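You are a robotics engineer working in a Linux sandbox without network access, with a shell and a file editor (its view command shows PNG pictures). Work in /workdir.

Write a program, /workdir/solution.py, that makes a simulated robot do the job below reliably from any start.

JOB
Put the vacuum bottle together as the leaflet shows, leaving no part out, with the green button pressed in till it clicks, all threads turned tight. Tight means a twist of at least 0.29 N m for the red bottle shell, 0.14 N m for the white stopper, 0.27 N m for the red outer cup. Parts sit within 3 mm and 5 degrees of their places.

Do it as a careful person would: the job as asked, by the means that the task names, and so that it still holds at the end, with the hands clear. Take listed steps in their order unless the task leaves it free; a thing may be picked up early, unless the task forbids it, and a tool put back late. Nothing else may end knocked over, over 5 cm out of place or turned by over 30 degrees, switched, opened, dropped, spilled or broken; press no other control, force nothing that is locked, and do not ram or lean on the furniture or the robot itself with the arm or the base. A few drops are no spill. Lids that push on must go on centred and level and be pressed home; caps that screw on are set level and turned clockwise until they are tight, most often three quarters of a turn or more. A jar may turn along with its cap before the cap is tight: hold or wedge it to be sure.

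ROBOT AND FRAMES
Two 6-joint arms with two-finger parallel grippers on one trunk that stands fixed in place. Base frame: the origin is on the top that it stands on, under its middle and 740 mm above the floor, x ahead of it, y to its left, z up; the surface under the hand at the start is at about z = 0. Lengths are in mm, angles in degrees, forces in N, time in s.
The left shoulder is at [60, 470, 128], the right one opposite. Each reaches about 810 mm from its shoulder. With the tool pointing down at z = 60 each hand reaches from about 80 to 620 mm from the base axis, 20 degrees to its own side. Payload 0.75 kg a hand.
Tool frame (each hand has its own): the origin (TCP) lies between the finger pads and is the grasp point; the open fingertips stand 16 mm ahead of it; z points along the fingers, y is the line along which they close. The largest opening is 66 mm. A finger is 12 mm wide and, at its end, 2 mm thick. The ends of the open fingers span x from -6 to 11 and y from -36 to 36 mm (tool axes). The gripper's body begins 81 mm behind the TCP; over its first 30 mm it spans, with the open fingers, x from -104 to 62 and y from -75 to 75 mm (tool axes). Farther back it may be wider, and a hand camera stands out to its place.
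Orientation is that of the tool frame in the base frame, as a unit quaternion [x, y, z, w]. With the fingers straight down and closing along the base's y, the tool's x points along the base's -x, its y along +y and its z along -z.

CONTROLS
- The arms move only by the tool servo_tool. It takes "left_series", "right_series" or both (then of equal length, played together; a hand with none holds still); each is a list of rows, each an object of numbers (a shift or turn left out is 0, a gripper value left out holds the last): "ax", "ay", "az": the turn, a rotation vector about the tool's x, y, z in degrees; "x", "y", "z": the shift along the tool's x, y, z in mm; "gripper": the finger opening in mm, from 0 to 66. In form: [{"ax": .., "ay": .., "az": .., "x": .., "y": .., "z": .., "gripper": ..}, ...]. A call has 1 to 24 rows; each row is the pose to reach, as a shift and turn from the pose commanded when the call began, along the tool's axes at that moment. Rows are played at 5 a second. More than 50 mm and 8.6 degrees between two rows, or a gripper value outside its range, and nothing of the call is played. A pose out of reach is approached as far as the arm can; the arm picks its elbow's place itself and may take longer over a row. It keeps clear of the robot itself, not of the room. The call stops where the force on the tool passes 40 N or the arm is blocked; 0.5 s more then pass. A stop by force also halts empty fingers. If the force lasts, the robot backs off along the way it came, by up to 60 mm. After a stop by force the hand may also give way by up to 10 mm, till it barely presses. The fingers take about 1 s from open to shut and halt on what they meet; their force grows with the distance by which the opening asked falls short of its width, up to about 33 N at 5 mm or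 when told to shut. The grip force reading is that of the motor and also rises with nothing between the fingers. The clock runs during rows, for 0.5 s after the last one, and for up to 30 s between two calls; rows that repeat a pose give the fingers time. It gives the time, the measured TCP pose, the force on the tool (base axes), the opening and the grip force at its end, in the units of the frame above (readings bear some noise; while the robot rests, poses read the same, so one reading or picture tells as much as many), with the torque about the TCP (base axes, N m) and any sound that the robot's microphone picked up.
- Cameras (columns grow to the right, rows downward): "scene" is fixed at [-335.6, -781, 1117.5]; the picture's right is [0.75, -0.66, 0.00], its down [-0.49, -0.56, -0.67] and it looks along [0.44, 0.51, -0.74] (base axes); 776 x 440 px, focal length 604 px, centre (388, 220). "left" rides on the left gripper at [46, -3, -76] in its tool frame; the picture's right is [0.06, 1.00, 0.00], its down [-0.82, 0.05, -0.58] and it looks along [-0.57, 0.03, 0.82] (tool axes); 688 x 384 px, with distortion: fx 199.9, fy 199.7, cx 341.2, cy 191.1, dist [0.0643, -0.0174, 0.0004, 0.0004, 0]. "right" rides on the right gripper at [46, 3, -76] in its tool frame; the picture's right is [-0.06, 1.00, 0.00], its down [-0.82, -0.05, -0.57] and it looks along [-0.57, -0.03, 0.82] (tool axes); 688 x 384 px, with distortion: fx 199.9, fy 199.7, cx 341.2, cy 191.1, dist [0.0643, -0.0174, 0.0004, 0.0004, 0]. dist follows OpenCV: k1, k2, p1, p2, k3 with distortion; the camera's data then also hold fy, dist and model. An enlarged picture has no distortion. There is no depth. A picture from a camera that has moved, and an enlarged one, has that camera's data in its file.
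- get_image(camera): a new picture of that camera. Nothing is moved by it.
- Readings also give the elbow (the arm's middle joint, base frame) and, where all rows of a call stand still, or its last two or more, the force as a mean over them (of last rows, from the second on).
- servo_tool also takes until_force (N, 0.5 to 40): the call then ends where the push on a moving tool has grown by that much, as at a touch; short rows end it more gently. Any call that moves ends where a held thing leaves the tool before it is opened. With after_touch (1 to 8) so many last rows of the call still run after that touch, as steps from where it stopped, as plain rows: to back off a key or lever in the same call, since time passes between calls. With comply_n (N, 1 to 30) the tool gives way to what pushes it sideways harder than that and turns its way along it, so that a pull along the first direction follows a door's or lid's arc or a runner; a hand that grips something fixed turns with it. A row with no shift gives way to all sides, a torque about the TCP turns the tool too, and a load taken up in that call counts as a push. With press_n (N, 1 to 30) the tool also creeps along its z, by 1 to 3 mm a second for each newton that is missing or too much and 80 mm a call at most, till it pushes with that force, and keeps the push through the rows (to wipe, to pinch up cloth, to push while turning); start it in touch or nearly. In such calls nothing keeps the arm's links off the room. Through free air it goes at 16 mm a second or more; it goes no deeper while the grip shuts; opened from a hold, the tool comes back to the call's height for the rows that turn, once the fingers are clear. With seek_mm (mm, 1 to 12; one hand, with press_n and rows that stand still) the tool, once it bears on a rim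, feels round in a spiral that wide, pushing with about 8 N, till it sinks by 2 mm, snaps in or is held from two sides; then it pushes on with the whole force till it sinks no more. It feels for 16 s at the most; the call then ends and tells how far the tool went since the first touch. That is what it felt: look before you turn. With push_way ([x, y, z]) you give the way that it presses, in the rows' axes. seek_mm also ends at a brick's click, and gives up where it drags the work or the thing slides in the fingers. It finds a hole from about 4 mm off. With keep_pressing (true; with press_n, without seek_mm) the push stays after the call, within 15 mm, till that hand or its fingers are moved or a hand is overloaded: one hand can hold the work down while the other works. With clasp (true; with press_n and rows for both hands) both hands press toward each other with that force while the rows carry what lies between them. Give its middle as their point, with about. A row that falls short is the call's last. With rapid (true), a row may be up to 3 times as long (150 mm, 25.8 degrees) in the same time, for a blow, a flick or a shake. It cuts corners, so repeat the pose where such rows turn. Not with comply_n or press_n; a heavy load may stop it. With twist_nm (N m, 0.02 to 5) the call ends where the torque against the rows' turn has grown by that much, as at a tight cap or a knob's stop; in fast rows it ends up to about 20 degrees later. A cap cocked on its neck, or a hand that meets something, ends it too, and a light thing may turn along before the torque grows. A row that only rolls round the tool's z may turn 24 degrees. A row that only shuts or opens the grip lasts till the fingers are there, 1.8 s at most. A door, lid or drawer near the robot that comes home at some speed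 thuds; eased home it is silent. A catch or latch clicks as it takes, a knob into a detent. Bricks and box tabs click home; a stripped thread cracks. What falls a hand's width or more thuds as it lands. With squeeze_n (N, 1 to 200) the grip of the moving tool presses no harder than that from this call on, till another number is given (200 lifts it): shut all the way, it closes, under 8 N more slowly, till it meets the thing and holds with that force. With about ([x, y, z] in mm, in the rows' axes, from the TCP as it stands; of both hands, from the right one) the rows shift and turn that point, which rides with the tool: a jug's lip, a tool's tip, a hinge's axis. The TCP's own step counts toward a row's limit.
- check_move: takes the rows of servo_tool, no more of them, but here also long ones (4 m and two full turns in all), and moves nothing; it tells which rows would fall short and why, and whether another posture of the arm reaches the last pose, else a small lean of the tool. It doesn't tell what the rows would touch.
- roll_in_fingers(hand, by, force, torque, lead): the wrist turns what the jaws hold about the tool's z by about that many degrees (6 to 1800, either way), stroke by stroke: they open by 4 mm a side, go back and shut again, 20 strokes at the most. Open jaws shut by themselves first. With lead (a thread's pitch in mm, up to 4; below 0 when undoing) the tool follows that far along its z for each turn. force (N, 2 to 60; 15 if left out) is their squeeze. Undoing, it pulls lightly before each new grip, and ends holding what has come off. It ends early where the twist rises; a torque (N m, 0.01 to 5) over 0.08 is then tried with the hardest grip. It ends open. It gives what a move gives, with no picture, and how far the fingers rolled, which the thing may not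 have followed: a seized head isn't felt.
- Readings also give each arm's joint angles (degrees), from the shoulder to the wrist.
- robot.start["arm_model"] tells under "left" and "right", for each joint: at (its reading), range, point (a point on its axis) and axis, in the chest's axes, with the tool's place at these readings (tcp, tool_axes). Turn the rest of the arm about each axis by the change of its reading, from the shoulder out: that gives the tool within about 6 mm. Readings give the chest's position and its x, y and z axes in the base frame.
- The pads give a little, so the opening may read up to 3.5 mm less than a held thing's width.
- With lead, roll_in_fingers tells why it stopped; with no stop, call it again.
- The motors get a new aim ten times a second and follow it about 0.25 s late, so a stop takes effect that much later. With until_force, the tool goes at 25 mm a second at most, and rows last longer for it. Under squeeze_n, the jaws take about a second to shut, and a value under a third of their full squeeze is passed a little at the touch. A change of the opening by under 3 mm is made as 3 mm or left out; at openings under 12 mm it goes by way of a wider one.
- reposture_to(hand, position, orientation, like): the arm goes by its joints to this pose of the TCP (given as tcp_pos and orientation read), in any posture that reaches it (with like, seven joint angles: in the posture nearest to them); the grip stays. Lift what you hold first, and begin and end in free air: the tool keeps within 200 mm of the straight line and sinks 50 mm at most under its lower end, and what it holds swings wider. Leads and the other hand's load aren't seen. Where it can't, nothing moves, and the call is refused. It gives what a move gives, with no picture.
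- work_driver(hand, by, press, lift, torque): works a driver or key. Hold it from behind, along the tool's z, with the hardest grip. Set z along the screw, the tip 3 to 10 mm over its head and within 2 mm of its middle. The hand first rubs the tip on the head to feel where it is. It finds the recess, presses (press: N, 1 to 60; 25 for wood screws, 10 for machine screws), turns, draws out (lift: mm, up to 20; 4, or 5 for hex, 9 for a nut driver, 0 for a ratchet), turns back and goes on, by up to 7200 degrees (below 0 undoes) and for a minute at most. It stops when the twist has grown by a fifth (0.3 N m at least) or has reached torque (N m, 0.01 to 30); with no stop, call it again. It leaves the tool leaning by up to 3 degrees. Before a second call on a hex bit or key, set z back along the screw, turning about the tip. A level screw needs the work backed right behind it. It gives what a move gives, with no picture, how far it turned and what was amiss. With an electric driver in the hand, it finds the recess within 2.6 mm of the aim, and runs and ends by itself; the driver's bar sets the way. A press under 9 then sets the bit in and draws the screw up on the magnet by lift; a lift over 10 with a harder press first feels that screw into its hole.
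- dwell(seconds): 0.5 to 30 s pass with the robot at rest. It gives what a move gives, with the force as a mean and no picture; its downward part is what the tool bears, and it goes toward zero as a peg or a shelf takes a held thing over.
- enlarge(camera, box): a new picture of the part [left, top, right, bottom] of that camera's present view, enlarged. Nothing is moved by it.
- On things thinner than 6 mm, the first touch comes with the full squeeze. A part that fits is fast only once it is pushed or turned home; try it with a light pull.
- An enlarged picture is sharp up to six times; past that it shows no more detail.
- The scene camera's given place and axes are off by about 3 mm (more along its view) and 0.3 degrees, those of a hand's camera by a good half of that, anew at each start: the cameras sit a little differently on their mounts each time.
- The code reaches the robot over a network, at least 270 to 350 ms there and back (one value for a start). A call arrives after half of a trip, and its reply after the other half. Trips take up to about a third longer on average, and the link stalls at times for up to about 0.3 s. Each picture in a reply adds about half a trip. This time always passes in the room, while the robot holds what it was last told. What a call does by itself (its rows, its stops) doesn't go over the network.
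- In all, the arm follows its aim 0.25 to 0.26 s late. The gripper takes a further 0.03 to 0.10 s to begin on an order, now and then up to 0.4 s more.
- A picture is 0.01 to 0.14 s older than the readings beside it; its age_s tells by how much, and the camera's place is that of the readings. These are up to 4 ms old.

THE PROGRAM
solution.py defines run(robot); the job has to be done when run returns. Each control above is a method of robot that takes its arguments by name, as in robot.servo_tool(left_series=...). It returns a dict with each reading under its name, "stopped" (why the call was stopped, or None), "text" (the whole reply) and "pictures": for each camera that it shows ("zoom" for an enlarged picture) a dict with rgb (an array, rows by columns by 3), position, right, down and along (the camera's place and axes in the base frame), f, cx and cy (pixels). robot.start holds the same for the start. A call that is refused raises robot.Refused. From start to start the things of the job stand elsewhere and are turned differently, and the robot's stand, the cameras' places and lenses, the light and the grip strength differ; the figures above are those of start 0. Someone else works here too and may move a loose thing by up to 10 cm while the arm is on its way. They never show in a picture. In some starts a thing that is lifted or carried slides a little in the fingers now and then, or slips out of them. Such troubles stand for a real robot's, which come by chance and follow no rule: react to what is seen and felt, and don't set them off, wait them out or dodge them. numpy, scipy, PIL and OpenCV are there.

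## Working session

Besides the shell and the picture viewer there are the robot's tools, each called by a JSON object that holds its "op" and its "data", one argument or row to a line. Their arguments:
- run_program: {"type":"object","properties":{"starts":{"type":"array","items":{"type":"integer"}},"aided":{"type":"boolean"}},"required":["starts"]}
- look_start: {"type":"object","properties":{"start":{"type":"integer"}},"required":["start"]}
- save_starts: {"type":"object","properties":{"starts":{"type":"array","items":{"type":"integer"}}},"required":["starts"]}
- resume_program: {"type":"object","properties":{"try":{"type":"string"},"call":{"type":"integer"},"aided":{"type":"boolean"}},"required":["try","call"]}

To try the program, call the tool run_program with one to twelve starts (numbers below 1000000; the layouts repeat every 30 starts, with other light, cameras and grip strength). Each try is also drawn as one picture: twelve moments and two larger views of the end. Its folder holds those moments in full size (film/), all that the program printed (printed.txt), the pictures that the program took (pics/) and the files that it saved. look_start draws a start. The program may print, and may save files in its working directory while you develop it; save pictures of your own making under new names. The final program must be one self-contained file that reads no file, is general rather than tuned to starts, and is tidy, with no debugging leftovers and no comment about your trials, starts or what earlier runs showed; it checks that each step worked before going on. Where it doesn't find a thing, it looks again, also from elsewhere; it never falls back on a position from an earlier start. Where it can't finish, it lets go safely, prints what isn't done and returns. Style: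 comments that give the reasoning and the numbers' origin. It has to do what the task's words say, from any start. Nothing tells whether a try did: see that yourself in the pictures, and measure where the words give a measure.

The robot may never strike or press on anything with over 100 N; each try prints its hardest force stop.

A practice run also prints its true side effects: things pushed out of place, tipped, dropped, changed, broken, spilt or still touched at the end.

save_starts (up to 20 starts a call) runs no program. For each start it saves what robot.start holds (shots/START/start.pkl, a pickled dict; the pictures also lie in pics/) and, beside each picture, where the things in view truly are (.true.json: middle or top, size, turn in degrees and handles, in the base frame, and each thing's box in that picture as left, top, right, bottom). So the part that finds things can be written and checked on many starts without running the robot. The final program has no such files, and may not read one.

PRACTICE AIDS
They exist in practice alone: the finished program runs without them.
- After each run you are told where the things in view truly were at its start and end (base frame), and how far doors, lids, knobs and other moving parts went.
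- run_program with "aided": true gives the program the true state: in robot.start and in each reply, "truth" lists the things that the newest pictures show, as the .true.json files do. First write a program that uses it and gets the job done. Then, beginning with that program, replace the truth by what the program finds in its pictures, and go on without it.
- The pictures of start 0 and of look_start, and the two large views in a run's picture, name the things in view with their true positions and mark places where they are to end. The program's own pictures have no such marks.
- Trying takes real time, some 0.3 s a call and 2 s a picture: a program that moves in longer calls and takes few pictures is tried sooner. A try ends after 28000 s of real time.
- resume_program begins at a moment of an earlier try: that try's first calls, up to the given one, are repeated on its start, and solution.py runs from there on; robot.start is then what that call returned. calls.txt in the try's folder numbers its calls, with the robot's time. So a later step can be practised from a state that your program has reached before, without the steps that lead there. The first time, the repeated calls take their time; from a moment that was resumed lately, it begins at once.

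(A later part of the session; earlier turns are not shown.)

{"op": "run_program", "data": {
  "starts": [3012,3013,3014,3015,3016,3017,3018,3019,3020,3021,3022,3023],
  "aided": false
}}

```text
start 3012: the program ran to its end; ended at 1404 s after 755 calls; force stops 0; side effects: none; picture: runs/056_start3012/film.png
truly, at the start (base frame, mm): orange cushion middle [157.0, 207.0, 17.0], turned -172.0 degrees; bottle liner middle [318.0, -110.0, 81.0], turned -90.0 degrees; white gasket middle [162.0, -203.0, 10.0], turned -14.0 degrees; grey bumper ring middle [430.0, -217.0, 23.0], turned -4.0 degrees; yellow carrying ring middle [487.0, 375.0, 12.0], turned 78.0 degrees; tea strainer middle [487.0, -15.0, 30.0], turned 163.0 degrees; cream inner cup middle [508.0, 238.0, 30.0], turned -100.0 degrees; red bottle shell middle [402.0, 200.0, 51.0], turned 7.0 degrees; white stopper middle [194.0, 337.0, 23.0], turned -14.0 degrees; green pouring button middle [298.0, -325.0, 15.0], turned -90.0 degrees; red outer cup middle [368.0, -338.0, 41.0], turned 177.0 degrees; bottle foot middle [308.0, 60.0, 18.0], turned -90.0 degrees; bottle work board middle [363.0, 60.0, 10.0], turned -90.0 degrees; leaflet middle [656.0, 60.0, 133.0], turned -90.0 degrees
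truly, at the end (base frame, mm): orange cushion middle [306.0, 64.0, 28.0], turned -150.0 degrees; bottle liner middle [306.0, 64.0, 98.0], turned -77.0 degrees; grey bumper ring middle [306.0, 63.0, 31.0], turned 46.0 degrees; yellow carrying ring middle [302.0, 49.0, 155.0], turned -108.0 degrees; cream inner cup middle [306.0, 64.0, 198.0], turned -129.0 degrees; red bottle shell middle [306.0, 64.0, 102.0], turned 44.0 degrees; white stopper middle [306.0, 64.0, 192.0], turned -74.0 degrees; green pouring button middle [306.0, 64.0, 208.0], turned -28.0 degrees; red outer cup middle [306.0, 64.0, 191.0], turned 175.0 degrees; yellow teacloth middle [307.0, -504.0, 26.0], its own corners [[310.0, -473.0, 1.0], [400.0, -546.0, 1.0], [336.0, -447.0, 1.0], [192.0, -516.0, 1.0]], 17% lying open; bottle foot middle [306.0, 64.0, 18.0], turned -106.0 degrees
shell: twisted with 0.52 N m
stopper: twisted with 0.29 N m
outer cup: twisted with 0.73 N m
The bottle is put together.

start 3013: the program ran to its end; ended at 1547 s after 834 calls; force stops 0; side effects: none; picture: runs/056_start3013/film.png
truly, at the start (base frame, mm): bottle liner middle [318.0, -160.0, 81.0], turned -90.0 degrees; white gasket middle [193.0, -232.0, 14.0], turned 179.0 degrees; grey bumper ring middle [440.0, -258.0, 23.0], turned -81.0 degrees; yellow carrying ring middle [356.0, 423.0, 12.0], turned 129.0 degrees; tea strainer middle [456.0, -162.0, 30.0], turned -35.0 degrees; cream inner cup middle [506.0, 121.0, 30.0], turned 123.0 degrees; red bottle shell middle [423.0, 12.0, 51.0], turned 113.0 degrees; white stopper middle [167.0, 283.0, 20.0], turned -20.0 degrees; green pouring button middle [291.0, -344.0, 15.0], turned 101.0 degrees; red outer cup middle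 [503.0, -395.0, 41.0], turned 2.0 degrees; bottle foot middle [308.0, 10.0, 18.0], turned -90.0 degrees; bottle work board middle [363.0, 10.0, 10.0], turned -90.0 degrees; leaflet middle [656.0, 10.0, 133.0], turned -90.0 degrees
truly, at the end (base frame, mm): grey bumper ring middle [310.0, 16.0, 31.0], turned -71.0 degrees; yellow carrying ring middle [300.0, 3.0, 155.0], turned -129.0 degrees; tea strainer middle [310.0, 16.0, 176.0], turned -39.0 degrees; cream inner cup middle [310.0, 15.0, 198.0], turned 97.0 degrees; red bottle shell middle [309.0, 16.0, 102.0], turned 86.0 degrees; red outer cup middle [309.0, 16.0, 191.0], turned 1.0 degrees; yellow teacloth middle [307.0, -554.0, 26.0], its own corners [[310.0, -523.0, 1.0], [400.0, -596.0, 1.0], [336.0, -497.0, 1.0], [192.0, -566.0, 1.0]], 17% lying open
shell: twisted with 0.52 N m
stopper: twisted with 0.55 N m
outer cup: twisted with 0.70 N m
The bottle is put together.

start 3014: the program ran to its end; ended at 1636 s after 899 calls; force stops 0; side effects: none; picture: runs/056_start3014/film.png
truly, at the start (base frame, mm): orange cushion middle [182.0, 19.0, 20.0], turned -12.0 degrees; bottle liner middle [318.0, -210.0, 81.0], turned -90.0 degrees; white gasket middle [207.0, -371.0, 14.0], turned 106.0 degrees; grey bumper ring middle [355.0, -324.0, 23.0], turned 13.0 degrees; yellow carrying ring middle [466.0, 341.0, 12.0], turned -154.0 degrees; tea strainer middle [397.0, -137.0, 30.0], turned 146.0 degrees; cream inner cup middle [420.0, 40.0, 30.0], turned 149.0 degrees; red bottle shell middle [395.0, 150.0, 51.0], turned 111.0 degrees; white stopper middle [190.0, 275.0, 23.0], turned 66.0 degrees; green pouring button middle [290.0, -476.0, 15.0], turned -107.0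 degrees; red outer cup middle [470.0, -309.0, 41.0], turned -124.0 degrees; bottle foot middle [308.0, -40.0, 18.0], turned -90.0 degrees; bottle work board middle [363.0, -40.0, 10.0], turned -90.0 degrees; leaflet middle [656.0, -40.0, 133.0], turned -90.0 degrees
truly, at the end (base frame, mm): bottle liner middle [309.0, -43.0, 98.0], turned -86.0 degrees; grey bumper ring middle [309.0, -43.0, 31.0], turned 56.0 degrees; yellow carrying ring middle [306.0, -58.0, 155.0], turned -97.0 degrees; tea strainer middle [308.0, -44.0, 176.0], turned 108.0 degrees; cream inner cup middle [309.0, -44.0, 198.0], turned 163.0 degrees; red bottle shell middle [308.0, -43.0, 102.0], turned 115.0 degrees; white stopper middle [308.0, -43.0, 192.0], turned -153.0 degrees; red outer cup middle [308.0, -43.0, 192.0], turned -100.0 degrees; yellow teacloth middle [307.0, -604.0, 26.0], its own corners [[310.0, -573.0, 1.0], [400.0, -646.0, 1.0], [336.0, -547.0, 1.0], [192.0, -616.0, 1.0]], 17% lying open
shell: twisted with 0.51 N m
stopper: twisted with 0.28 N m
outer cup: twisted with 0.52 N m
The bottle is put together.

start 3015: the program ran to its end; ended at 1479 s after 842 calls; force stops 0; side effects: none; picture: runs/056_start3015/film.png
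truly, at the start (base frame, mm): orange cushion middle [126.0, 116.0, 12.0], turned 129.0 degrees; bottle liner middle [384.0, -113.0, 81.0], turned 60.0 degrees; white gasket middle [273.0, -347.0, 14.0], turned -126.0 degrees; grey bumper ring middle [424.0, -226.0, 23.0], turned 92.0 degrees; yellow carrying ring middle [390.0, 325.0, 12.0], turned 166.0 degrees; tea strainer middle [486.0, 7.0, 30.0], turned 32.0 degrees; cream inner cup middle [456.0, 154.0, 30.0], turned 13.0 degrees; red bottle shell middle [362.0, 154.0, 51.0], turned -79.0 degrees; white stopper middle [243.0, 380.0, 23.0], turned 117.0 degrees; green pouring button middle [294.0, -261.0, 15.0], turned -27.0 degrees; red outer cup middle [358.0, -335.0, 41.0], turned -38.0 degrees; bottle foot middle [308.0, 10.0, 18.0], turned -90.0 degrees; bottle work board middle [363.0, 10.0, 10.0], turned -90.0 degrees; leaflet middle [656.0, 10.0, 133.0], turned -90.0 degrees
truly, at the end (base frame, mm): bottle liner middle [310.0, 9.0, 98.0], turned 40.0 degrees; grey bumper ring middle [309.0, 9.0, 31.0], turned 140.0 degrees; yellow carrying ring middle [305.0, -5.0, 155.0], turned -109.0 degrees; cream inner cup middle [310.0, 9.0, 198.0], turned -18.0 degrees; red bottle shell middle [309.0, 9.0, 102.0], turned 36.0 degrees; white stopper middle [309.0, 9.0, 192.0], turned -167.0 degrees; red outer cup middle [309.0, 9.0, 192.0], turned 4.0 degrees; yellow teacloth middle [307.0, -554.0, 26.0], its own corners [[310.0, -523.0, 1.0], [400.0, -596.0, 1.0], [336.0, -497.0, 1.0], [192.0, -566.0, 1.0]], 17% lying open
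shell: twisted with 0.50 N m
stopper: twisted with 0.41 N m
outer cup: twisted with 0.53 N m
The bottle is put together.

start 3016: the program ran to its end; ended at 1477 s after 790 calls; force stops 0; side effects: none; picture: runs/056_start3016/film.png
truly, at the start (base frame, mm): orange cushion middle [217.0, 126.0, 20.0], turned 140.0 degrees; bottle liner middle [409.0, -167.0, 81.0], turned -17.0 degrees; white gasket middle [186.0, -297.0, 14.0], turned 124.0 degrees; grey bumper ring middle [523.0, -279.0, 23.0], turned 84.0 degrees; yellow carrying ring middle [380.0, 390.0, 12.0], turned -108.0 degrees; tea strainer middle [506.0, 10.0, 30.0], turned 77.0 degrees; cream inner cup middle [494.0, 127.0, 30.0], turned 130.0 degrees; red bottle shell middle [369.0, 211.0, 51.0], turned -168.0 degrees; white stopper middle [253.0, 329.0, 23.0], turned 97.0 degrees; green pouring button middle [218.0, -221.0, 15.0], turned -53.0 degrees; red outer cup middle [384.0, -351.0, 41.0], turned -141.0 degrees; bottle foot middle [308.0, 10.0, 18.0], turned -90.0 degrees; bottle work board middle [363.0, 10.0, 10.0], turned -90.0 degrees; leaflet middle [656.0, 10.0, 133.0], turned -90.0 degrees
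truly, at the end (base frame, mm): bottle liner middle [314.0, 11.0, 98.0], turned -16.0 degrees; grey bumper ring middle [314.0, 11.0, 31.0], turned 112.0 degrees; yellow carrying ring middle [308.0, -3.0, 155.0], turned -113.0 degrees; cream inner cup middle [314.0, 10.0, 198.0], turned 103.0 degrees; red bottle shell middle [314.0, 10.0, 102.0], turned 106.0 degrees; white stopper middle [314.0, 10.0, 191.0], turned 52.0 degrees; red outer cup middle [314.0, 10.0, 191.0], turned -79.0 degrees; yellow teacloth middle [307.0, -554.0, 26.0], its own corners [[310.0, -523.0, 1.0], [400.0, -596.0, 1.0], [336.0, -497.0, 1.0], [192.0, -566.0, 1.0]], 17% lying open
shell: twisted with 0.50 N m
ring: the arm was stopped on its way
stopper: twisted with 0.56 N m
outer cup: twisted with 0.68 N m
The bottle is put together.

start 3017: the program ran to its end; ended at 1413 s after 802 calls; force stops 0; side effects: none; picture: runs/056_start3017/film.png
truly, at the start (base frame, mm): orange cushion middle [258.0, 71.0, 20.0], turned -111.0 degrees; bottle liner middle [318.0, -210.0, 81.0], turned -90.0 degrees; white gasket middle [81.0, -314.0, 6.0], turned -128.0 degrees; grey bumper ring middle [542.0, -400.0, 23.0], turned -155.0 degrees; yellow carrying ring middle [372.0, 383.0, 12.0], turned 132.0 degrees; tea strainer middle [423.0, -165.0, 30.0], turned -179.0 degrees; cream inner cup middle [490.0, -238.0, 30.0], turned 18.0 degrees; red bottle shell middle [370.0, 127.0, 51.0], turned -170.0 degrees; white stopper middle [165.0, 279.0, 19.0], turned -112.0 degrees; green pouring button middle [301.0, -281.0, 15.0], turned -177.0 degrees; red outer cup middle [411.0, -454.0, 41.0], turned 106.0 degrees; bottle foot middle [308.0, -40.0, 18.0], turned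 -90.0 degrees; bottle work board middle [363.0, -40.0, 10.0], turned -90.0 degrees; leaflet middle [658.0, -40.0, 133.0], turned -90.0 degrees; yellow teacloth middle [307.0, -604.0, 26.0], its own corners [[310.0, -573.0, 1.0], [400.0, -646.0, 1.0], [336.0, -547.0, 1.0], [192.0, -616.0, 1.0]], 17% lying open
truly, at the end (base frame, mm): orange cushion middle [305.0, -47.0, 28.0], turned -119.0 degrees; bottle liner middle [305.0, -48.0, 98.0], turned -95.0 degrees; grey bumper ring middle [304.0, -47.0, 31.0], turned -112.0 degrees; yellow carrying ring middle [301.0, -63.0, 155.0], turned -102.0 degrees; tea strainer middle [305.0, -48.0, 176.0], turned -176.0 degrees; cream inner cup middle [305.0, -48.0, 198.0], turned 27.0 degrees; red bottle shell middle [305.0, -48.0, 102.0], turned -90.0 degrees; red outer cup middle [305.0, -48.0, 191.0], turned 155.0 degrees; yellow teacloth middle [307.0, -604.0, 26.0], its own corners [[310.0, -573.0, 1.0], [400.0, -646.0, 1.0], [336.0, -547.0, 1.0], [192.0, -616.0, 1.0]], 17% lying open
shell: twisted with 0.50 N m
stopper: twisted with 0.32 N m
outer cup: twisted with 0.55 N m
The bottle is put together.

start 3018: the program ran to its end; ended at 1430 s after 783 calls; force stops 0; side effects: none; picture: runs/056_start3018/film.png
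truly, at the start (base frame, mm): orange cushion middle [154.0, -42.0, 16.0], turned 165.0 degrees; bottle liner middle [318.0, -160.0, 81.0], turned -90.0 degrees; white gasket middle [208.0, -405.0, 14.0], turned -44.0 degrees; grey bumper ring middle [464.0, -211.0, 23.0], turned 153.0 degrees; yellow carrying ring middle [389.0, 372.0, 12.0], turned -49.0 degrees; tea strainer middle [480.0, 1.0, 30.0], turned 102.0 degrees; cream inner cup middle [416.0, 116.0, 30.0], turned 65.0 degrees; red bottle shell middle [295.0, 142.0, 51.0], turned -119.0 degrees; white stopper middle [235.0, 362.0, 23.0], turned -27.0 degrees; green pouring button middle [304.0, -415.0, 15.0], turned -65.0 degrees; red outer cup middle [445.0, -363.0, 41.0], turned -45.0 degrees; bottle foot middle [308.0, 10.0, 18.0], turned -90.0 degrees; bottle work board middle [363.0, 10.0, 10.0], turned -90.0 degrees; leaflet middle [662.0, -5.0, 133.0], turned -90.0 degrees
truly, at the end (base frame, mm): bottle liner middle [319.0, 15.0, 98.0], turned -108.0 degrees; grey bumper ring middle [320.0, 15.0, 31.0], turned 178.0 degrees; yellow carrying ring middle [312.0, 2.0, 155.0], turned -117.0 degrees; cream inner cup middle [319.0, 16.0, 198.0], turned 70.0 degrees; red bottle shell middle [319.0, 15.0, 102.0], turned -122.0 degrees; white stopper middle [319.0, 15.0, 192.0], turned 7.0 degrees; red outer cup middle [319.0, 15.0, 191.0], turned -52.0 degrees; yellow teacloth middle [307.0, -554.0, 26.0], its own corners [[310.0, -523.0, 1.0], [400.0, -596.0, 1.0], [336.0, -497.0, 1.0], [192.0, -566.0, 1.0]], 17% lying open
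shell: twisted with 0.54 N m
stopper: twisted with 0.30 N m
outer cup: twisted with 0.62 N m
The bottle is put together.

start 3019: the program ran to its end; ended at 1438 s after 795 calls; force stops 0; side effects: none; picture: runs/056_start3019/film.png
truly, at the start (base frame, mm): orange cushion middle [174.0, -165.0, 19.0], turned 121.0 degrees; bottle liner middle [442.0, -219.0, 81.0], turned -83.0 degrees; white gasket middle [223.0, -353.0, 14.0], turned -73.0 degrees; grey bumper ring middle [531.0, -466.0, 21.0], turned -29.0 degrees; yellow carrying ring middle [350.0, 331.0, 12.0], turned 80.0 degrees; tea strainer middle [512.0, -142.0, 30.0], turned -164.0 degrees; cream inner cup middle [388.0, 59.0, 30.0], turned -40.0 degrees; red bottle shell middle [462.0, 168.0, 51.0], turned -1.0 degrees; white stopper middle [158.0, 240.0, 15.0], turned -83.0 degrees; green pouring button middle [291.0, -479.0, 15.0], turned -10.0 degrees; red outer cup middle [535.0, -317.0, 41.0], turned 64.0 degrees; bottle foot middle [308.0, -40.0, 18.0], turned -90.0 degrees; bottle work board middle [363.0, -40.0, 10.0], turned -90.0 degrees; leaflet middle [656.0, -40.0, 133.0], turned -90.0 degrees
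truly, at the end (base frame, mm): orange cushion middle [307.0, -45.0, 28.0], turned -9.0 degrees; bottle liner middle [307.0, -45.0, 98.0], turned -60.0 degrees; grey bumper ring middle [308.0, -45.0, 31.0], turned 22.0 degrees; yellow carrying ring middle [303.0, -60.0, 155.0], turned -109.0 degrees; tea strainer middle [307.0, -46.0, 176.0], turned -164.0 degrees; cream inner cup middle [307.0, -46.0, 198.0], turned -36.0 degrees; red bottle shell middle [307.0, -45.0, 102.0], turned 124.0 degrees; red outer cup middle [307.0, -45.0, 192.0], turned 99.0 degrees; yellow teacloth middle [307.0, -604.0, 26.0], its own corners [[310.0, -573.0, 1.0], [400.0, -646.0, 1.0], [336.0, -547.0, 1.0], [192.0, -616.0, 1.0]], 17% lying open
shell: twisted with 0.53 N m
stopper: twisted with 0.29 N m
outer cup: twisted with 0.54 N m
The bottle is put together.

start 3020: the program ran to its end; ended at 1434 s after 834 calls; force stops 0; side effects: none; picture: runs/056_start3020/film.png
truly, at the start (base frame, mm): orange cushion middle [209.0, 183.0, 20.0], turned 168.0 degrees; bottle liner middle [318.0, -110.0, 81.0], turned -90.0 degrees; white gasket middle [193.0, -189.0, 14.0], turned -23.0 degrees; grey bumper ring middle [462.0, -208.0, 23.0], turned -2.0 degrees; yellow carrying ring middle [337.0, 387.0, 12.0], turned -36.0 degrees; tea strainer middle [432.0, 49.0, 30.0], turned -85.0 degrees; cream inner cup middle [354.0, 164.0, 30.0], turned -64.0 degrees; red bottle shell middle [454.0, 183.0, 51.0], turned 143.0 degrees; white stopper middle [170.0, 329.0, 20.0], turned -46.0 degrees; green pouring button middle [296.0, -383.0, 15.0], turned -96.0 degrees; red outer cup middle [452.0, -346.0, 41.0], turned 125.0 degrees; yellow teacloth middle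 [307.0, -504.0, 26.0], its own corners [[310.0, -473.0, 1.0], [400.0, -546.0, 1.0], [336.0, -447.0, 1.0], [192.0, -516.0, 1.0]], 17% lying open; bottle foot middle [308.0, 60.0, 18.0], turned -90.0 degrees; bottle work board middle [363.0, 60.0, 10.0], turned -90.0 degrees
truly, at the end (base frame, mm): orange cushion middle [305.0, 65.0, 28.0], turned 61.0 degrees; bottle liner middle [306.0, 65.0, 98.0], turned -124.0 degrees; white gasket middle [306.0, 66.0, 156.0], turned -4.0 degrees; grey bumper ring middle [305.0, 67.0, 31.0], turned 38.0 degrees; yellow carrying ring middle [302.0, 51.0, 155.0], turned -104.0 degrees; tea strainer middle [305.0, 65.0, 176.0], turned -34.0 degrees; cream inner cup middle [305.0, 66.0, 198.0], turned -62.0 degrees; red bottle shell middle [305.0, 66.0, 102.0], turned 17.0 degrees; white stopper middle [305.0, 66.0, 192.0], turned 163.0 degrees; green pouring button middle [305.0, 66.0, 208.0], turned -24.0 degrees; red outer cup middle [305.0, 66.0, 191.0], turned 144.0 degrees; yellow teacloth middle [307.0, -504.0, 26.0], its own corners [[310.0, -473.0, 1.0], [400.0, -546.0, 1.0], [336.0, -447.0, 1.0], [192.0, -516.0, 1.0]], 17% lying open
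shell: twisted with 0.56 N m
stopper: twisted with 0.55 N m
outer cup: twisted with 0.66 N m
The bottle is put together.

start 3021: the program ran to its end; ended at 1512 s after 851 calls; force stops 0; side effects: none; picture: runs/056_start3021/film.png
truly, at the start (base frame, mm): bottle liner middle [457.0, -254.0, 81.0], turned 160.0 degrees; white gasket middle [169.0, -289.0, 11.0], turned 71.0 degrees; grey bumper ring middle [317.0, -425.0, 23.0], turned 87.0 degrees; yellow carrying ring middle [395.0, 366.0, 12.0], turned 71.0 degrees; tea strainer middle [319.0, 45.0, 30.0], turned 166.0 degrees; cream inner cup middle [462.0, -81.0, 30.0], turned 107.0 degrees; red bottle shell middle [370.0, 139.0, 51.0], turned 1.0 degrees; white stopper middle [163.0, 270.0, 19.0], turned -31.0 degrees; green pouring button middle [299.0, -322.0, 15.0], turned 4.0 degrees; red outer cup middle [560.0, -374.0, 38.0], turned 34.0 degrees; bottle foot middle [308.0, -40.0, 18.0], turned -90.0 degrees; bottle work board middle [363.0, -40.0, 10.0], turned -90.0 degrees; leaflet middle [656.0, -40.0, 133.0], turned -90.0 degrees
truly, at the end (base frame, mm): bottle liner middle [302.0, -48.0, 98.0], turned -39.0 degrees; grey bumper ring middle [303.0, -48.0, 31.0], turned 73.0 degrees; yellow carrying ring middle [298.0, -63.0, 155.0], turned -106.0 degrees; tea strainer middle [302.0, -49.0, 176.0], turned -173.0 degrees; cream inner cup middle [302.0, -49.0, 198.0], turned 64.0 degrees; red bottle shell middle [302.0, -49.0, 102.0], turned -26.0 degrees; green pouring button middle [302.0, -49.0, 208.0], turned 17.0 degrees; red outer cup middle [302.0, -49.0, 191.0], turned 92.0 degrees; yellow teacloth middle [307.0, -604.0, 26.0], its own corners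 [[310.0, -573.0, 1.0], [400.0, -646.0, 1.0], [336.0, -547.0, 1.0], [192.0, -616.0, 1.0]], 17% lying open
cushion: it is no longer where it was
shell: twisted with 0.57 N m
stopper: twisted with 0.29 N m
outer cup: twisted with 0.71 N m
The bottle is put together.

start 3022: the program ran to its end; ended at 1573 s after 824 calls; force stops 0; side effects: none; picture: runs/056_start3022/film.png
truly, at the start (base frame, mm): orange cushion middle [173.0, 152.0, 19.0], turned -135.0 degrees; bottle liner middle [318.0, -210.0, 81.0], turned -90.0 degrees; white gasket middle [210.0, -291.0, 14.0], turned -134.0 degrees; grey bumper ring middle [385.0, -352.0, 23.0], turned -92.0 degrees; yellow carrying ring middle [344.0, 316.0, 12.0], turned -115.0 degrees; tea strainer middle [441.0, -111.0, 30.0], turned 11.0 degrees; cream inner cup middle [490.0, -23.0, 30.0], turned -114.0 degrees; red bottle shell middle [334.0, 114.0, 51.0], turned -121.0 degrees; white stopper middle [218.0, 231.0, 23.0], turned -5.0 degrees; green pouring button middle [289.0, -521.0, 7.0], turned 46.0 degrees; red outer cup middle [515.0, -390.0, 41.0], turned 167.0 degrees; bottle foot middle [308.0, -40.0, 18.0], turned -90.0 degrees; bottle work board middle [363.0, -40.0, 10.0], turned -90.0 degrees; leaflet middle [656.0, -40.0, 133.0], turned -90.0 degrees
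truly, at the end (base frame, mm): bottle liner middle [307.0, -41.0, 98.0], turned -108.0 degrees; grey bumper ring middle [306.0, -41.0, 31.0], turned -36.0 degrees; yellow carrying ring middle [301.0, -55.0, 155.0], turned -109.0 degrees; tea strainer middle [306.0, -41.0, 176.0], turned -38.0 degrees; red bottle shell middle [306.0, -41.0, 102.0], turned -95.0 degrees; white stopper middle [307.0, -41.0, 191.0], turned 2.0 degrees; red outer cup middle [307.0, -41.0, 191.0], turned 131.0 degrees; yellow teacloth middle [307.0, -604.0, 26.0], its own corners [[310.0, -573.0, 1.0], [400.0, -646.0, 1.0], [336.0, -547.0, 1.0], [192.0, -616.0, 1.0]], 17% lying open
shell: twisted with 0.56 N m
stopper: twisted with 0.50 N m
outer cup: twisted with 0.70 N m
The bottle is put together.

start 3023: the program ran to its end; ended at 1560 s after 900 calls; force stops 0; side effects: none; picture: runs/056_start3023/film.png
truly, at the start (base frame, mm): orange cushion middle [159.0, 119.0, 17.0], turned -103.0 degrees; bottle liner middle [318.0, -210.0, 81.0], turned -90.0 degrees; white gasket middle [212.0, -413.0, 14.0], turned 119.0 degrees; grey bumper ring middle [472.0, -317.0, 23.0], turned 123.0 degrees; yellow carrying ring middle [360.0, 357.0, 12.0], turned 30.0 degrees; tea strainer middle [485.0, -57.0, 30.0], turned 109.0 degrees; cream inner cup middle [483.0, 133.0, 30.0], turned 159.0 degrees; red bottle shell middle [375.0, 135.0, 51.0], turned -26.0 degrees; white stopper middle [113.0, 252.0, 15.0], turned -15.0 degrees; green pouring button middle [279.0, -416.0, 15.0], turned -157.0 degrees; red outer cup middle [422.0, -453.0, 41.0], turned -62.0 degrees; bottle foot middle [308.0, -40.0, 18.0], turned -90.0 degrees; bottle work board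 middle [363.0, -40.0, 10.0], turned -90.0 degrees; leaflet middle [656.0, -40.0, 133.0], turned -90.0 degrees
truly, at the end (base frame, mm): orange cushion middle [305.0, -42.0, 28.0], turned -2.0 degrees; bottle liner middle [305.0, -42.0, 98.0], turned -117.0 degrees; grey bumper ring middle [304.0, -42.0, 31.0], turned 167.0 degrees; yellow carrying ring middle [295.0, -53.0, 155.0], turned -130.0 degrees; tea strainer middle [306.0, -43.0, 176.0], turned 102.0 degrees; cream inner cup middle [305.0, -42.0, 198.0], turned 120.0 degrees; red bottle shell middle [305.0, -42.0, 102.0], turned -14.0 degrees; red outer cup middle [305.0, -42.0, 192.0], turned -28.0 degrees; yellow teacloth middle [307.0, -604.0, 26.0], its own corners [[310.0, -573.0, 1.0], [400.0, -646.0, 1.0], [336.0, -547.0, 1.0], [192.0, -616.0, 1.0]], 17% lying open
shell: twisted with 0.49 N m
ring: the hand was stopped
stopper: twisted with 0.27 N m
outer cup: twisted with 0.49 N m
stopper: no hand can get at it
stopper: no hand can get at it
stopper: no hand can get at it
stopper: no hand can get at it
stopper: no hand can get at it
stopper: no hand can get at it
stopper: no hand can get at it
stopper: no hand can get at it
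stopper: no hand can get at it
stopper: no hand can get at it
stopper: no hand can get at it
stopper: no hand can get at it
stopper: no hand can get at it
stopper: no hand can get at it
Not done: stopper, button, inner cup, outer cup
```

```bash
cd /workdir; cmp solution.py dev/final_b.py; d=runs/056_start3023; awk '{print $1,$2,$4}' $d/calls.txt | tail -230 | awk '{ if ($3!=p) {printf "\n%s %ss %s ", $1,$2,$3; p=$3} else printf "." }' | tail -50; echo; cat dev/pics.py; cat dev/mont.py
```

```text
752 1284.9s enlarge 
753 1290.3s servo_tool 
754 1290.6s enlarge ...
758 1297.4s servo_tool 
759 1298.4s reposture_to 
760 1298.8s enlarge .
762 1302.1s servo_tool 
763 1302.4s enlarge 
764 1304.9s servo_tool 
765 1305.2s enlarge 
766 1306.7s servo_tool ......
773 1316.5s enlarge 
774 1323.6s servo_tool 
775 1324.6s reposture_to 
776 1325.0s enlarge .
778 1328.6s servo_tool ...
782 1332.5s enlarge 
783 1335.1s servo_tool .
785 1337.2s enlarge 
786 1340.0s servo_tool .
788 1341.5s enlarge 
789 1343.4s servo_tool 
790 1343.7s enlarge 
791 1346.3s servo_tool ....
796 1353.0s enlarge 
797 1354.8s servo_tool ..
800 1359.2s enlarge 
801 1364.1s servo_tool .
803 1367.7s enlarge 
804 1372.5s servo_tool .
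806 1376.9s reposture_to 
807 1377.2s enlarge .
809 1380.4s servo_tool 
810 1380.7s enlarge 
811 1383.5s servo_tool 
812 1383.8s enlarge 
813 1385.5s servo_tool .....
819 1400.0s enlarge 
820 1401.8s servo_tool .........................
846 1451.2s enlarge 
847 1453.0s servo_tool .....................
869 1497.8s enlarge 
870 1499.6s servo_tool ..............
885 1522.7s enlarge 
886 1528.1s servo_tool .
888 1532.2s enlarge ....
893 1545.6s servo_tool .
895 1549.8s reposture_to 
896 1550.1s enlarge .
898 1553.6s servo_tool ..
"""pics.py RUNDIR t0 t1: lists the program's pictures between two robot times (call, time, file, camera, f)"""
import sys,glob,os,json
d=sys.argv[1];t0,t1=map(float,sys.argv[2:4])
calls=[l.split() for l in open(d+'/calls.txt') if 'enlarge' in l]
fs=sorted(glob.glob(d+'/pics/*_zoom.png'),key=lambda f:int(os.path.basename(f).split('_')[0]))
for c,f in zip(calls,fs[len(fs)-len(calls):]):
    if t0<=float(c[1])<=t1:
        j=json.load(open(f[:-3]+'json')); print(c[0],c[1],f,'scene' if j['position'][2]>700 else 'hand',[round(x) for x in j['position']],round(j['f']))
import sys
from PIL import Image
def mont(files,out,cols=2,scale=1.0,rot=0):
    ims=[Image.open(f).convert('RGB').rotate(rot) for f in files]
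    w=max(i.width for i in ims);h=max(i.height for i in ims)
    W=Image.new('RGB',(w*cols,h*((len(ims)+cols-1)//cols)))
    for i,m in enumerate(ims): W.paste(m,((i%cols)*w,(i//cols)*h))
    if scale!=1: W=W.resize((int(W.width*scale),int(W.height*scale)),Image.LANCZOS)
    W.save(out)
if __name__=='__main__':
    mont(sys.argv[4:],sys.argv[1],int(sys.argv[2]),float(sys.argv[3]))
```

View /workdir/runs/056_start3023/film.png

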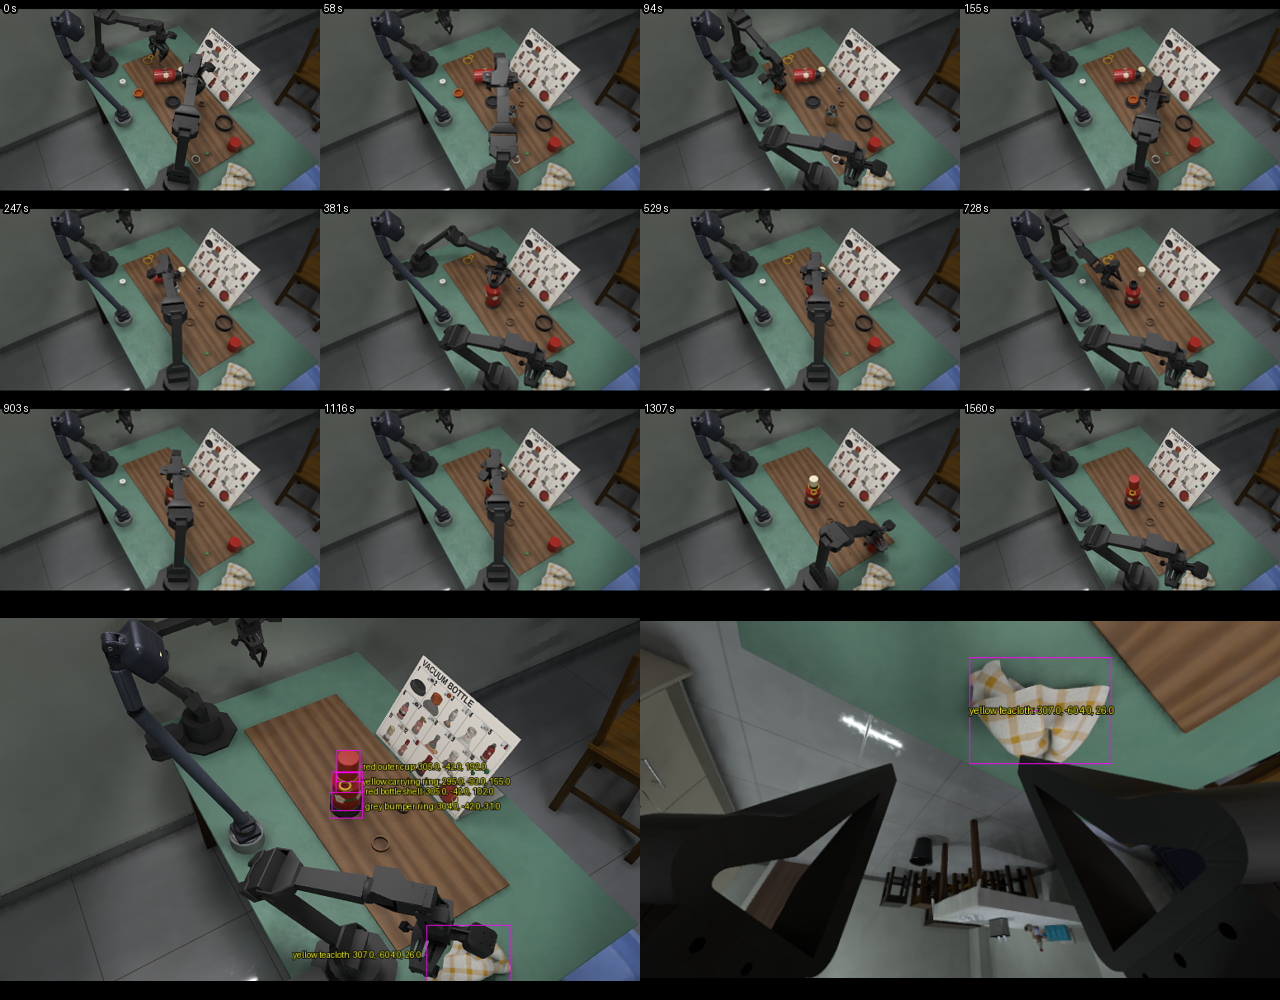

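```bash
cd /workdir && sed -n 1,175p src/50_belief.py; sed -n 213,250p src/50_belief.py
```

```text
# ---------------------------------------------------------------------------------------------
# What is believed about the room: one Kalman filter over the joints' errors and the bodies' poses.

def camera_pose(picture):
    u, _, v = np.linalg.svd(np.array([picture['right'], picture['down'], picture['along']]).T)
    pose = shift(picture['position'])
    pose[:3, :3] = u @ v
    return pose


class Body:
    def __init__(self, shape, pivot, index):
        self.shape, self.pivot = shape, pivot
        self.cells = slice(index, index + 6)  # its twist about the pivot, in the parent's axes
        self.parent = None  # a side for that hand, another body, or None for the room
        self.pose = np.eye(4)  # in the parent's frame
        self.known = False


class Belief:
    # A joint's true angle is its reading plus a lasting error of some degrees, plus a passing one
    # that changes with posture and load.
    LASTING = np.array([1.0, 1.8, 2.2, 2.5, 2.5, 2.5]) * DEG
    PASSING = np.array([0.2, 0.3, 0.3, 0.35, 0.35, 0.35]) * DEG
    POSTURE_CHANGE = 40 * DEG  # over this much joint travel the passing error is a new one

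    def __init__(self, start):
        self.errors = {side: slice(12 * i, 12 * i + 12) for i, side in enumerate(SIDES)}
        self.offsets = np.zeros(24)
        shapes = {'scene camera': None, 'left camera': None, 'right camera': None, 'board': BOARD, **PARTS}
        self.bodies = {name: Body(shape, getattr(shape, 'centre', np.zeros(3)), 24 + 6 * i)
                       for i, (name, shape) in enumerate(shapes.items())}
        self.covariance = np.zeros((24 + 6 * len(shapes),) * 2)
        self.covariance[:24, :24] = np.diag(np.tile(np.r_[self.LASTING, self.PASSING], 2) ** 2)
        self.joints, self.opening = {}, {}
        self.read(start)
        # The tolerances of the cameras' mounts are those that the robot's data give.
        self.put('scene camera', camera_pose(start['pictures']['scene']), spread(4, 0.35))
        self.mounts = {side: [] for side in SIDES}
        for side in SIDES:
            self.read_camera(side, start['pictures'][side])
            self.put(side + ' camera', self.mounts[side][0], spread(2, 0.2), side)

    def read(self, reply):
        for side in SIDES:
            joints = np.delete(reply[side + '_joint angles'], 2) * READING_SIGN[side] * DEG
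            # The angles come in tenths of a degree; the finer reading of the TCP sharpens them.
            tcp = np.array(reply[side + '_tcp_pos'])
            rows = joint_twists(side, joints, tcp)[:3]
            miss = tcp - tool_pose(side, joints)[:3, 3]
            self.note_joints(side, joints + rows.T @ np.linalg.solve(rows @ rows.T + 1e4 * np.eye(3), miss))
            self.opening[side] = reply[side + '_width']

    def read_camera(self, side, picture):
        """A hand's picture tells the arm's readings at its moment, given the mean mount so far."""
        mounts = self.mounts[side]
        mounts.append(inverse(tool_pose(side, self.joints[side])) @ camera_pose(picture))
        mount = twisted(mounts[0], np.median([twist_between(mounts[0], m) for m in mounts], 0), np.zeros(3))
        tool = camera_pose(picture) @ inverse(mount)
        miss = twist_between(tool_pose(side, self.joints[side]), tool)
        rows = joint_twists(side, self.joints[side], tool[:3, 3]) * np.repeat([1, 200], 3)[:, None]
        change = np.linalg.solve(rows.T @ rows + 400 * np.eye(6), rows.T @ (miss * np.repeat([1, 200], 3)))
        self.note_joints(side, self.joints[side] + change)

    def note_joints(self, side, joints):
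        travel = length(joints - self.joints.get(side, joints))
        if travel > 0.3 * DEG:
            self.unsettle(side, np.exp(-(travel + 1.5 * DEG) / self.POSTURE_CHANGE))
        self.joints[side] = joints

    def unsettle(self, side, kept):
        """Lets the passing error of an arm fade to the share kept, and a new one take its place."""
        cells = np.arange(6) + self.errors[side].start + 6
        self.offsets[cells] *= kept
        self.covariance[cells] *= kept
        self.covariance[:, cells] *= kept
        self.covariance[cells, cells] += (1 - kept ** 2) * self.PASSING ** 2

    def distrust(self, side, share):
        """Doubts the lasting error of an arm anew, by a share of what it was doubted at the start."""
        cells = np.arange(6) + self.errors[side].start
        self.covariance[cells, cells] += (share * self.LASTING) ** 2

    def joint_error(self, side):
        return self.offsets[self.errors[side]].reshape(2, 6).sum(0)

    def true_joints(self, side):
        return self.joints[side] + self.joint_error(side)

    def knows(self, name):
        return name not in self.bodies or self.bodies[name].known and self.knows(self.bodies[name].parent)

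    def holder(self, name):
        return self.bodies[name].parent if self.bodies[name].parent in SIDES else None

    def held(self, side):
        return next((name for name in PARTS if self.holder(name) == side), None)

    def stack(self):
        return [name for name in PARTS if name == 'foot' or self.bodies[name].parent == 'foot']

    def locate(self, name):
        if name is None:
            return np.eye(4)
        if name in SIDES:
            return tool_pose(name, self.true_joints(name))
        return self.locate(self.bodies[name].parent) @ self.bodies[name].pose

    def relative(self, name, frame):
        return inverse(self.locate(frame)) @ self.locate(name)

    def centre(self, name):
        return carry(self.locate(name), self.bodies[name].pivot)

    def sensitivity(self, name):
        """The twist of a frame about the room's origin for each entry of the state."""
        rows = np.zeros((6, len(self.covariance)))
        if name in SIDES:
            rows[:, self.errors[name]] = np.tile(joint_twists(name, self.true_joints(name)), 2)
        elif name is not None:
            body = self.bodies[name]
            rows = self.sensitivity(body.parent)
            rows[:, body.cells] = np.linalg.inv(transfer(self.locate(body.parent)[:3, :3], self.centre(name)))
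        return rows

    def pivot(self, name):
        return FINGERTIP if name in SIDES else self.bodies[name].pivot

    def relative_sensitivity(self, name, frame):
        """The same for a body's twist about its pivot, against another frame and in that one's axes."""
        to_frame = transfer(self.locate(frame)[:3, :3], carry(self.locate(name), self.pivot(name)))
        return to_frame @ (self.sensitivity(name) - self.sensitivity(frame))

    def doubt(self, name, frame):
        rows = self.relative_sensitivity(name, frame)
        return rows @ self.covariance @ rows.T

    def put(self, name, pose, doubt, parent=None):
        """Sets a body's pose in its parent's frame, regardless of what was believed before."""
        body = self.bodies[name]
        body.pose, body.parent, body.known = pose, parent, True
        self.covariance[body.cells] = self.covariance[:, body.cells] = 0
        self.loosen(name, doubt)

    def forget(self, name):
        """Its last place is kept as a hint."""
        body = self.bodies[name]
        body.pose, body.parent, body.known = self.locate(name), None, False

    def loosen(self, name, doubt):
        cells = self.bodies[name].cells
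        self.covariance[cells, cells] += doubt

    def attach(self, name, parent):
        """From now on the body moves with another parent."""
        body = self.bodies[name]
        change = np.eye(len(self.covariance))
        change[body.cells] = self.relative_sensitivity(name, parent)
        self.covariance = change @ self.covariance @ change.T
        body.pose, body.parent = self.relative(name, parent), parent

    def fuse(self, name, frame, pose, information, gradient=np.zeros(6)):
        """Takes in a measured pose of a body in a frame; a few rounds deal with large turns."""
        total = np.zeros(len(self.covariance))
        for _ in range(3):
            rows = self.relative_sensitivity(name, frame)
            miss = twist_between(self.relative(name, frame), pose, self.pivot(name))
            gain = self.covariance @ rows.T @ np.linalg.inv(np.eye(6) + information @ rows @ self.covariance @ rows.T)
            step = gain @ (gradient + information @ (miss + rows @ total)) - total
            total += step
            self.offsets += step[:24]
            for body in self.bodies.values():
                body.pose = twisted(body.pose, step[body.cells], body.pivot)
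        self.covariance -= gain @ information @ rows @ self.covariance
        self.covariance = (self.covariance + self.covariance.T) / 2
    def match(self, view, name):
        """Fits a body, or the fingers of the camera's own hand, to a view."""
        if name in SIDES:
            def pieces(pose):
                return hand_pieces(pose, self.opening[name])[1:]
        else:
            def pieces(pose):
                return [(self.bodies[name].shape, pose)]
        guess, doubt = self.relative(name, view.camera), self.doubt(name, view.camera)
        match = Match(view, pieces, self.pivot(name), guess, doubt, self.screens(view.camera, [name]))
        match.surprise = 0
        if match.quality:  # by how many standard deviations the fit differs from the belief
            pull = match.gradient + match.information @ twist_between(guess, match.pose, self.pivot(name))
            step = np.linalg.solve(np.eye(6) + doubt @ match.information, doubt @ pull)
            match.surprise = np.sqrt(abs(step @ np.linalg.solve(doubt + 1e-12 * np.eye(6), step)))
        return match

    def match_scene(self, view):
        """Fits the board with all that stands on it, as if that were one body."""
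        held, back = [name for name in PARTS if self.holder(name)], inverse(self.locate('board'))
        standing = [(shape, back @ pose) for shape, pose in self.body_pieces(held)]
        screens = self.screens(view.camera, ['board'] + [name for name in PARTS if name not in held])
        return Match(view, lambda board: [(shape, board @ pose) for shape, pose in standing], self.pivot('board'),
                     self.relative('board', view.camera), self.doubt('board', view.camera), screens)

    def tint(self, view, name, pose=None):
        """The share of a part that a view should show, and the evidence of its colour there."""
        points, _ = silhouette(view, PARTS[name], self.relative(name, view.camera) if pose is None else pose)
        seen = view.contains(view.project(points)) & unhidden(points, self.screens(view.camera, [name]))
        evidence = view.evidence(PARTS[name].colour, view.project(points[seen]))
        return seen.sum() / max(len(seen), 1), evidence.sum() / (len(evidence) + 3)

    def accept(self, view, name, match):
        self.fuse(name, view.camera, match.pose, match.information, match.gradient)
```

```bash
cd /workdir && d=runs/056_start3023; python3 dev/pics.py $d 1377 1560; python3 dev/mont.py /tmp/a.png 4 0.47 $(python3 dev/pics.py $d 1380 1560 | awk '{print $3}'); sed -n 1,110p src/20_shapes.py; sed -n 175,192p src/50_belief.py
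```

```text
807 1377.2 runs/056_start3023/pics/869_zoom.png hand [261, -98, 310] 190
808 1378.7 runs/056_start3023/pics/870_zoom.png hand [261, -98, 310] 430
810 1380.7 runs/056_start3023/pics/872_zoom.png hand [261, -99, 309] 407
812 1383.8 runs/056_start3023/pics/874_zoom.png hand [267, -89, 264] 353
819 1400.0 runs/056_start3023/pics/881_zoom.png hand [332, -4, 280] 361
846 1451.2 runs/056_start3023/pics/909_zoom.png hand [332, -6, 277] 360
869 1497.8 runs/056_start3023/pics/932_zoom.png hand [332, -6, 275] 364
885 1522.7 runs/056_start3023/pics/948_zoom.png hand [319, -76, 319] 390
888 1532.2 runs/056_start3023/pics/952_zoom.png scene [-214, -784, 1208] 2509
889 1532.9 runs/056_start3023/pics/953_zoom.png scene [-214, -784, 1208] 1237
890 1533.7 runs/056_start3023/pics/954_zoom.png scene [-214, -784, 1208] 998
891 1534.5 runs/056_start3023/pics/955_zoom.png scene [-214, -784, 1208] 1489
892 1535.4 runs/056_start3023/pics/956_zoom.png scene [-214, -784, 1208] 3594
896 1550.1 runs/056_start3023/pics/960_zoom.png hand [211, -185, 286] 190
897 1550.9 runs/056_start3023/pics/961_zoom.png hand [211, -185, 286] 512
# ---------------------------------------------------------------------------------------------
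# Shapes. Each solid tells where rays meet it, how far points are from it and where its edges lie.

class Turned:
    """A solid of revolution about z, from its counter-clockwise (radius, height) outline."""

    MARGIN = 70  # distances are tabulated this far around the solid

    def __init__(self, outline, offset=(0, 0, 0)):
        self.outline = np.array(outline, float)
        self.offset = np.array(offset, float)
        self.sides = np.roll(self.outline, -1, 0) - self.outline
        self.normals = unit(self.sides[:, ::-1] * [1, -1])
        self.real = 2 * self.outline[:, 0] + self.sides[:, 0] > 0  # the axis is no surface
        self.table = None

    def pierce(self, eye, rays):
        """How far each ray goes until it meets the solid: every side is a piece of a cone."""
        eye = eye - self.offset
        start, side = self.outline[self.real], self.sides[self.real]
        rise = np.where(abs(side[:, 1]) < 1e-3, 1e-3, side[:, 1])
        slope = side[:, 0] / rise
        radius, growth = start[:, 0] + slope * (eye[2] - start[:, 1]), slope * rays[:, 2:]
        a = 1 - rays[:, 2:] ** 2 - growth ** 2
        b = (rays[:, :2] @ eye[:2])[:, None] - radius * growth
        square = b * b - a * (eye[:2] @ eye[:2] - radius ** 2)
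        way = (np.multiply.outer([1, -1], np.sqrt(np.maximum(square, 0))) - b) / (a + 1e-12)
        share = (eye[2] + way * rays[:, 2:] - start[:, 1]) / rise
        return np.where((square > 0) & (share >= 0) & (share <= 1) & (way > 0), way, np.inf).min((0, 2))

    def distance(self, points):
        if self.table is None:
            r, z = (self.outline.max(0) + [self.MARGIN, 2 * self.MARGIN]).astype(int)
            grid = np.stack(np.meshgrid(np.arange(2 * r), np.arange(2 * z), indexing='ij'), -1) / 2
            gap = grid[:, :, None] - [0, self.MARGIN] - self.outline[self.real]
            sides = self.sides[self.real]
            share = np.clip((gap * sides).sum(-1) / (sides ** 2).sum(-1), 0, 1)
            self.table = length(gap - share[..., None] * sides).min(-1)
            inside = np.zeros(self.table.shape, np.uint8)
            cv2.fillPoly(inside, [np.int32(np.round(2 * (self.outline[:, ::-1] + [self.MARGIN, 0])))], 1)
            self.table[inside > 0] *= -1
        points = points - self.offset
        cells = np.int32(2 * np.c_[length(points[:, :2]), points[:, 2] + self.MARGIN] + 0.5)
        return self.table[tuple(np.clip(cells, 0, np.array(self.table.shape) - 1).T)]

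    def ring(self, radius, height, step):
        outward = round_about(max(12, int(2 * np.pi * radius / step)), height)
        return self.offset + radius * outward + height * EZ, outward[:, [1, 0, 2]] * [-1, 1, 0]

    def edges(self, eye, step):
        """Points and directions on the creases, and on the lines where the sight grazes a side."""
        eye = eye - self.offset
        found = []
        for i, (corner, side, normal) in enumerate(zip(self.outline, self.sides, self.normals)):
            if corner[0] > 0 and normal @ self.normals[i - 1] < np.cos(20 * DEG):
                found.append(self.ring(*corner, step))
            count = int(length(side) / step + 0.5)
            cosine = (normal @ corner - normal[1] * eye[2]) / (normal[0] * length(eye[:2]) + 1e-9)
            if count and normal[0] > 0.05 and abs(cosine) < 1:
                for angle in np.arctan2(eye[1], eye[0]) + np.arccos(cosine) * np.array([1, -1]):
                    plane = np.array([[np.cos(angle), np.sin(angle), 0], EZ])
                    line = corner + np.outer((np.arange(count) + 0.5) / count, side)
                    found.append((self.offset + line @ plane, np.tile(unit(side) @ plane, (count, 1))))
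        return found

    def skin(self, step):
        rings = [self.ring(*(corner + share * side), step)[0]
                 for corner, side in zip(self.outline[self.real], self.sides[self.real])
                 for share in np.linspace(0, 1, int(length(side) / step) + 1, endpoint=False)]
        return np.concatenate(rings)


class Block:
    """The convex hull of some corners; lines are the pairs of corners that show as edges."""

    def __init__(self, corners, lines=()):
        self.corners = np.array(corners, float)
        self.hull = ConvexHull(self.corners)
        self.planes = np.unique(self.hull.equations.round(5), axis=0)
        self.lines = lines

    def pierce(self, eye, rays):
        height, closing = self.planes @ np.r_[eye, 1], rays @ self.planes[:, :3].T + 1e-12
        way = -height / closing
        enter = np.where(closing < 0, way, -np.inf).max(1)
        leave = np.where(closing > 0, way, np.inf).min(1)
        return np.where((enter < leave) & (enter > 0), enter, np.inf)

    def distance(self, points):
        return (points @ self.planes[:, :3].T + self.planes[:, 3]).max(1)

    def line(self, pair, step):
        a, b = self.corners[list(pair)]
        count = int(length(b - a) / step) + 1
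        return a + np.outer((np.arange(count) + 0.5) / count, b - a), np.tile(unit(b - a), (count, 1))

    def edges(self, eye, step):
        return [self.line(pair, step) for pair in self.lines]

    def skin(self, step):
        pairs = {tuple(sorted(pair)) for face in self.hull.simplices for pair in itertools.combinations(face, 2)}
        return np.concatenate([self.corners] + [self.line(pair, step)[0] for pair in sorted(pairs)])


def box(xs, ys, zs, lines=()):
    return Block(list(itertools.product(xs, ys, zs)), lines)


def rod(radius, height, offset=(0, 0, 0)):
    return Turned([(0, 0), (radius, 0), (radius, height), (0, height)], offset)
        self.covariance = (self.covariance + self.covariance.T) / 2

    def assume(self, name, frame, pose, doubt):
        """Takes in what contact tells about a body's pose in a frame."""
        self.fuse(name, frame, pose, np.linalg.inv(doubt))

    def keep_above_floor(self, name):
        """One camera tells distance badly, but no part can be sunk into the board or the table."""
        for _ in range(3):
            pose = self.relative(name, 'board')
            points = carry(pose, PARTS[name].skin)
            inside = (BOARD_HALF - abs(points[:, :2])).min(1)
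            depths = BOARD_TOP * (inside > BOARD_TOP - points[:, 2]) - points[:, 2]
            if depths.max() > 0.7:
                row = np.r_[EZ, np.cross(points[depths.argmax()] - carry(pose, self.pivot(name)), EZ)]
                self.fuse(name, 'board', shift(EZ * depths.max()) @ pose, np.outer(row, row) / 0.5 ** 2)

    def robot_pieces(self, side):
```

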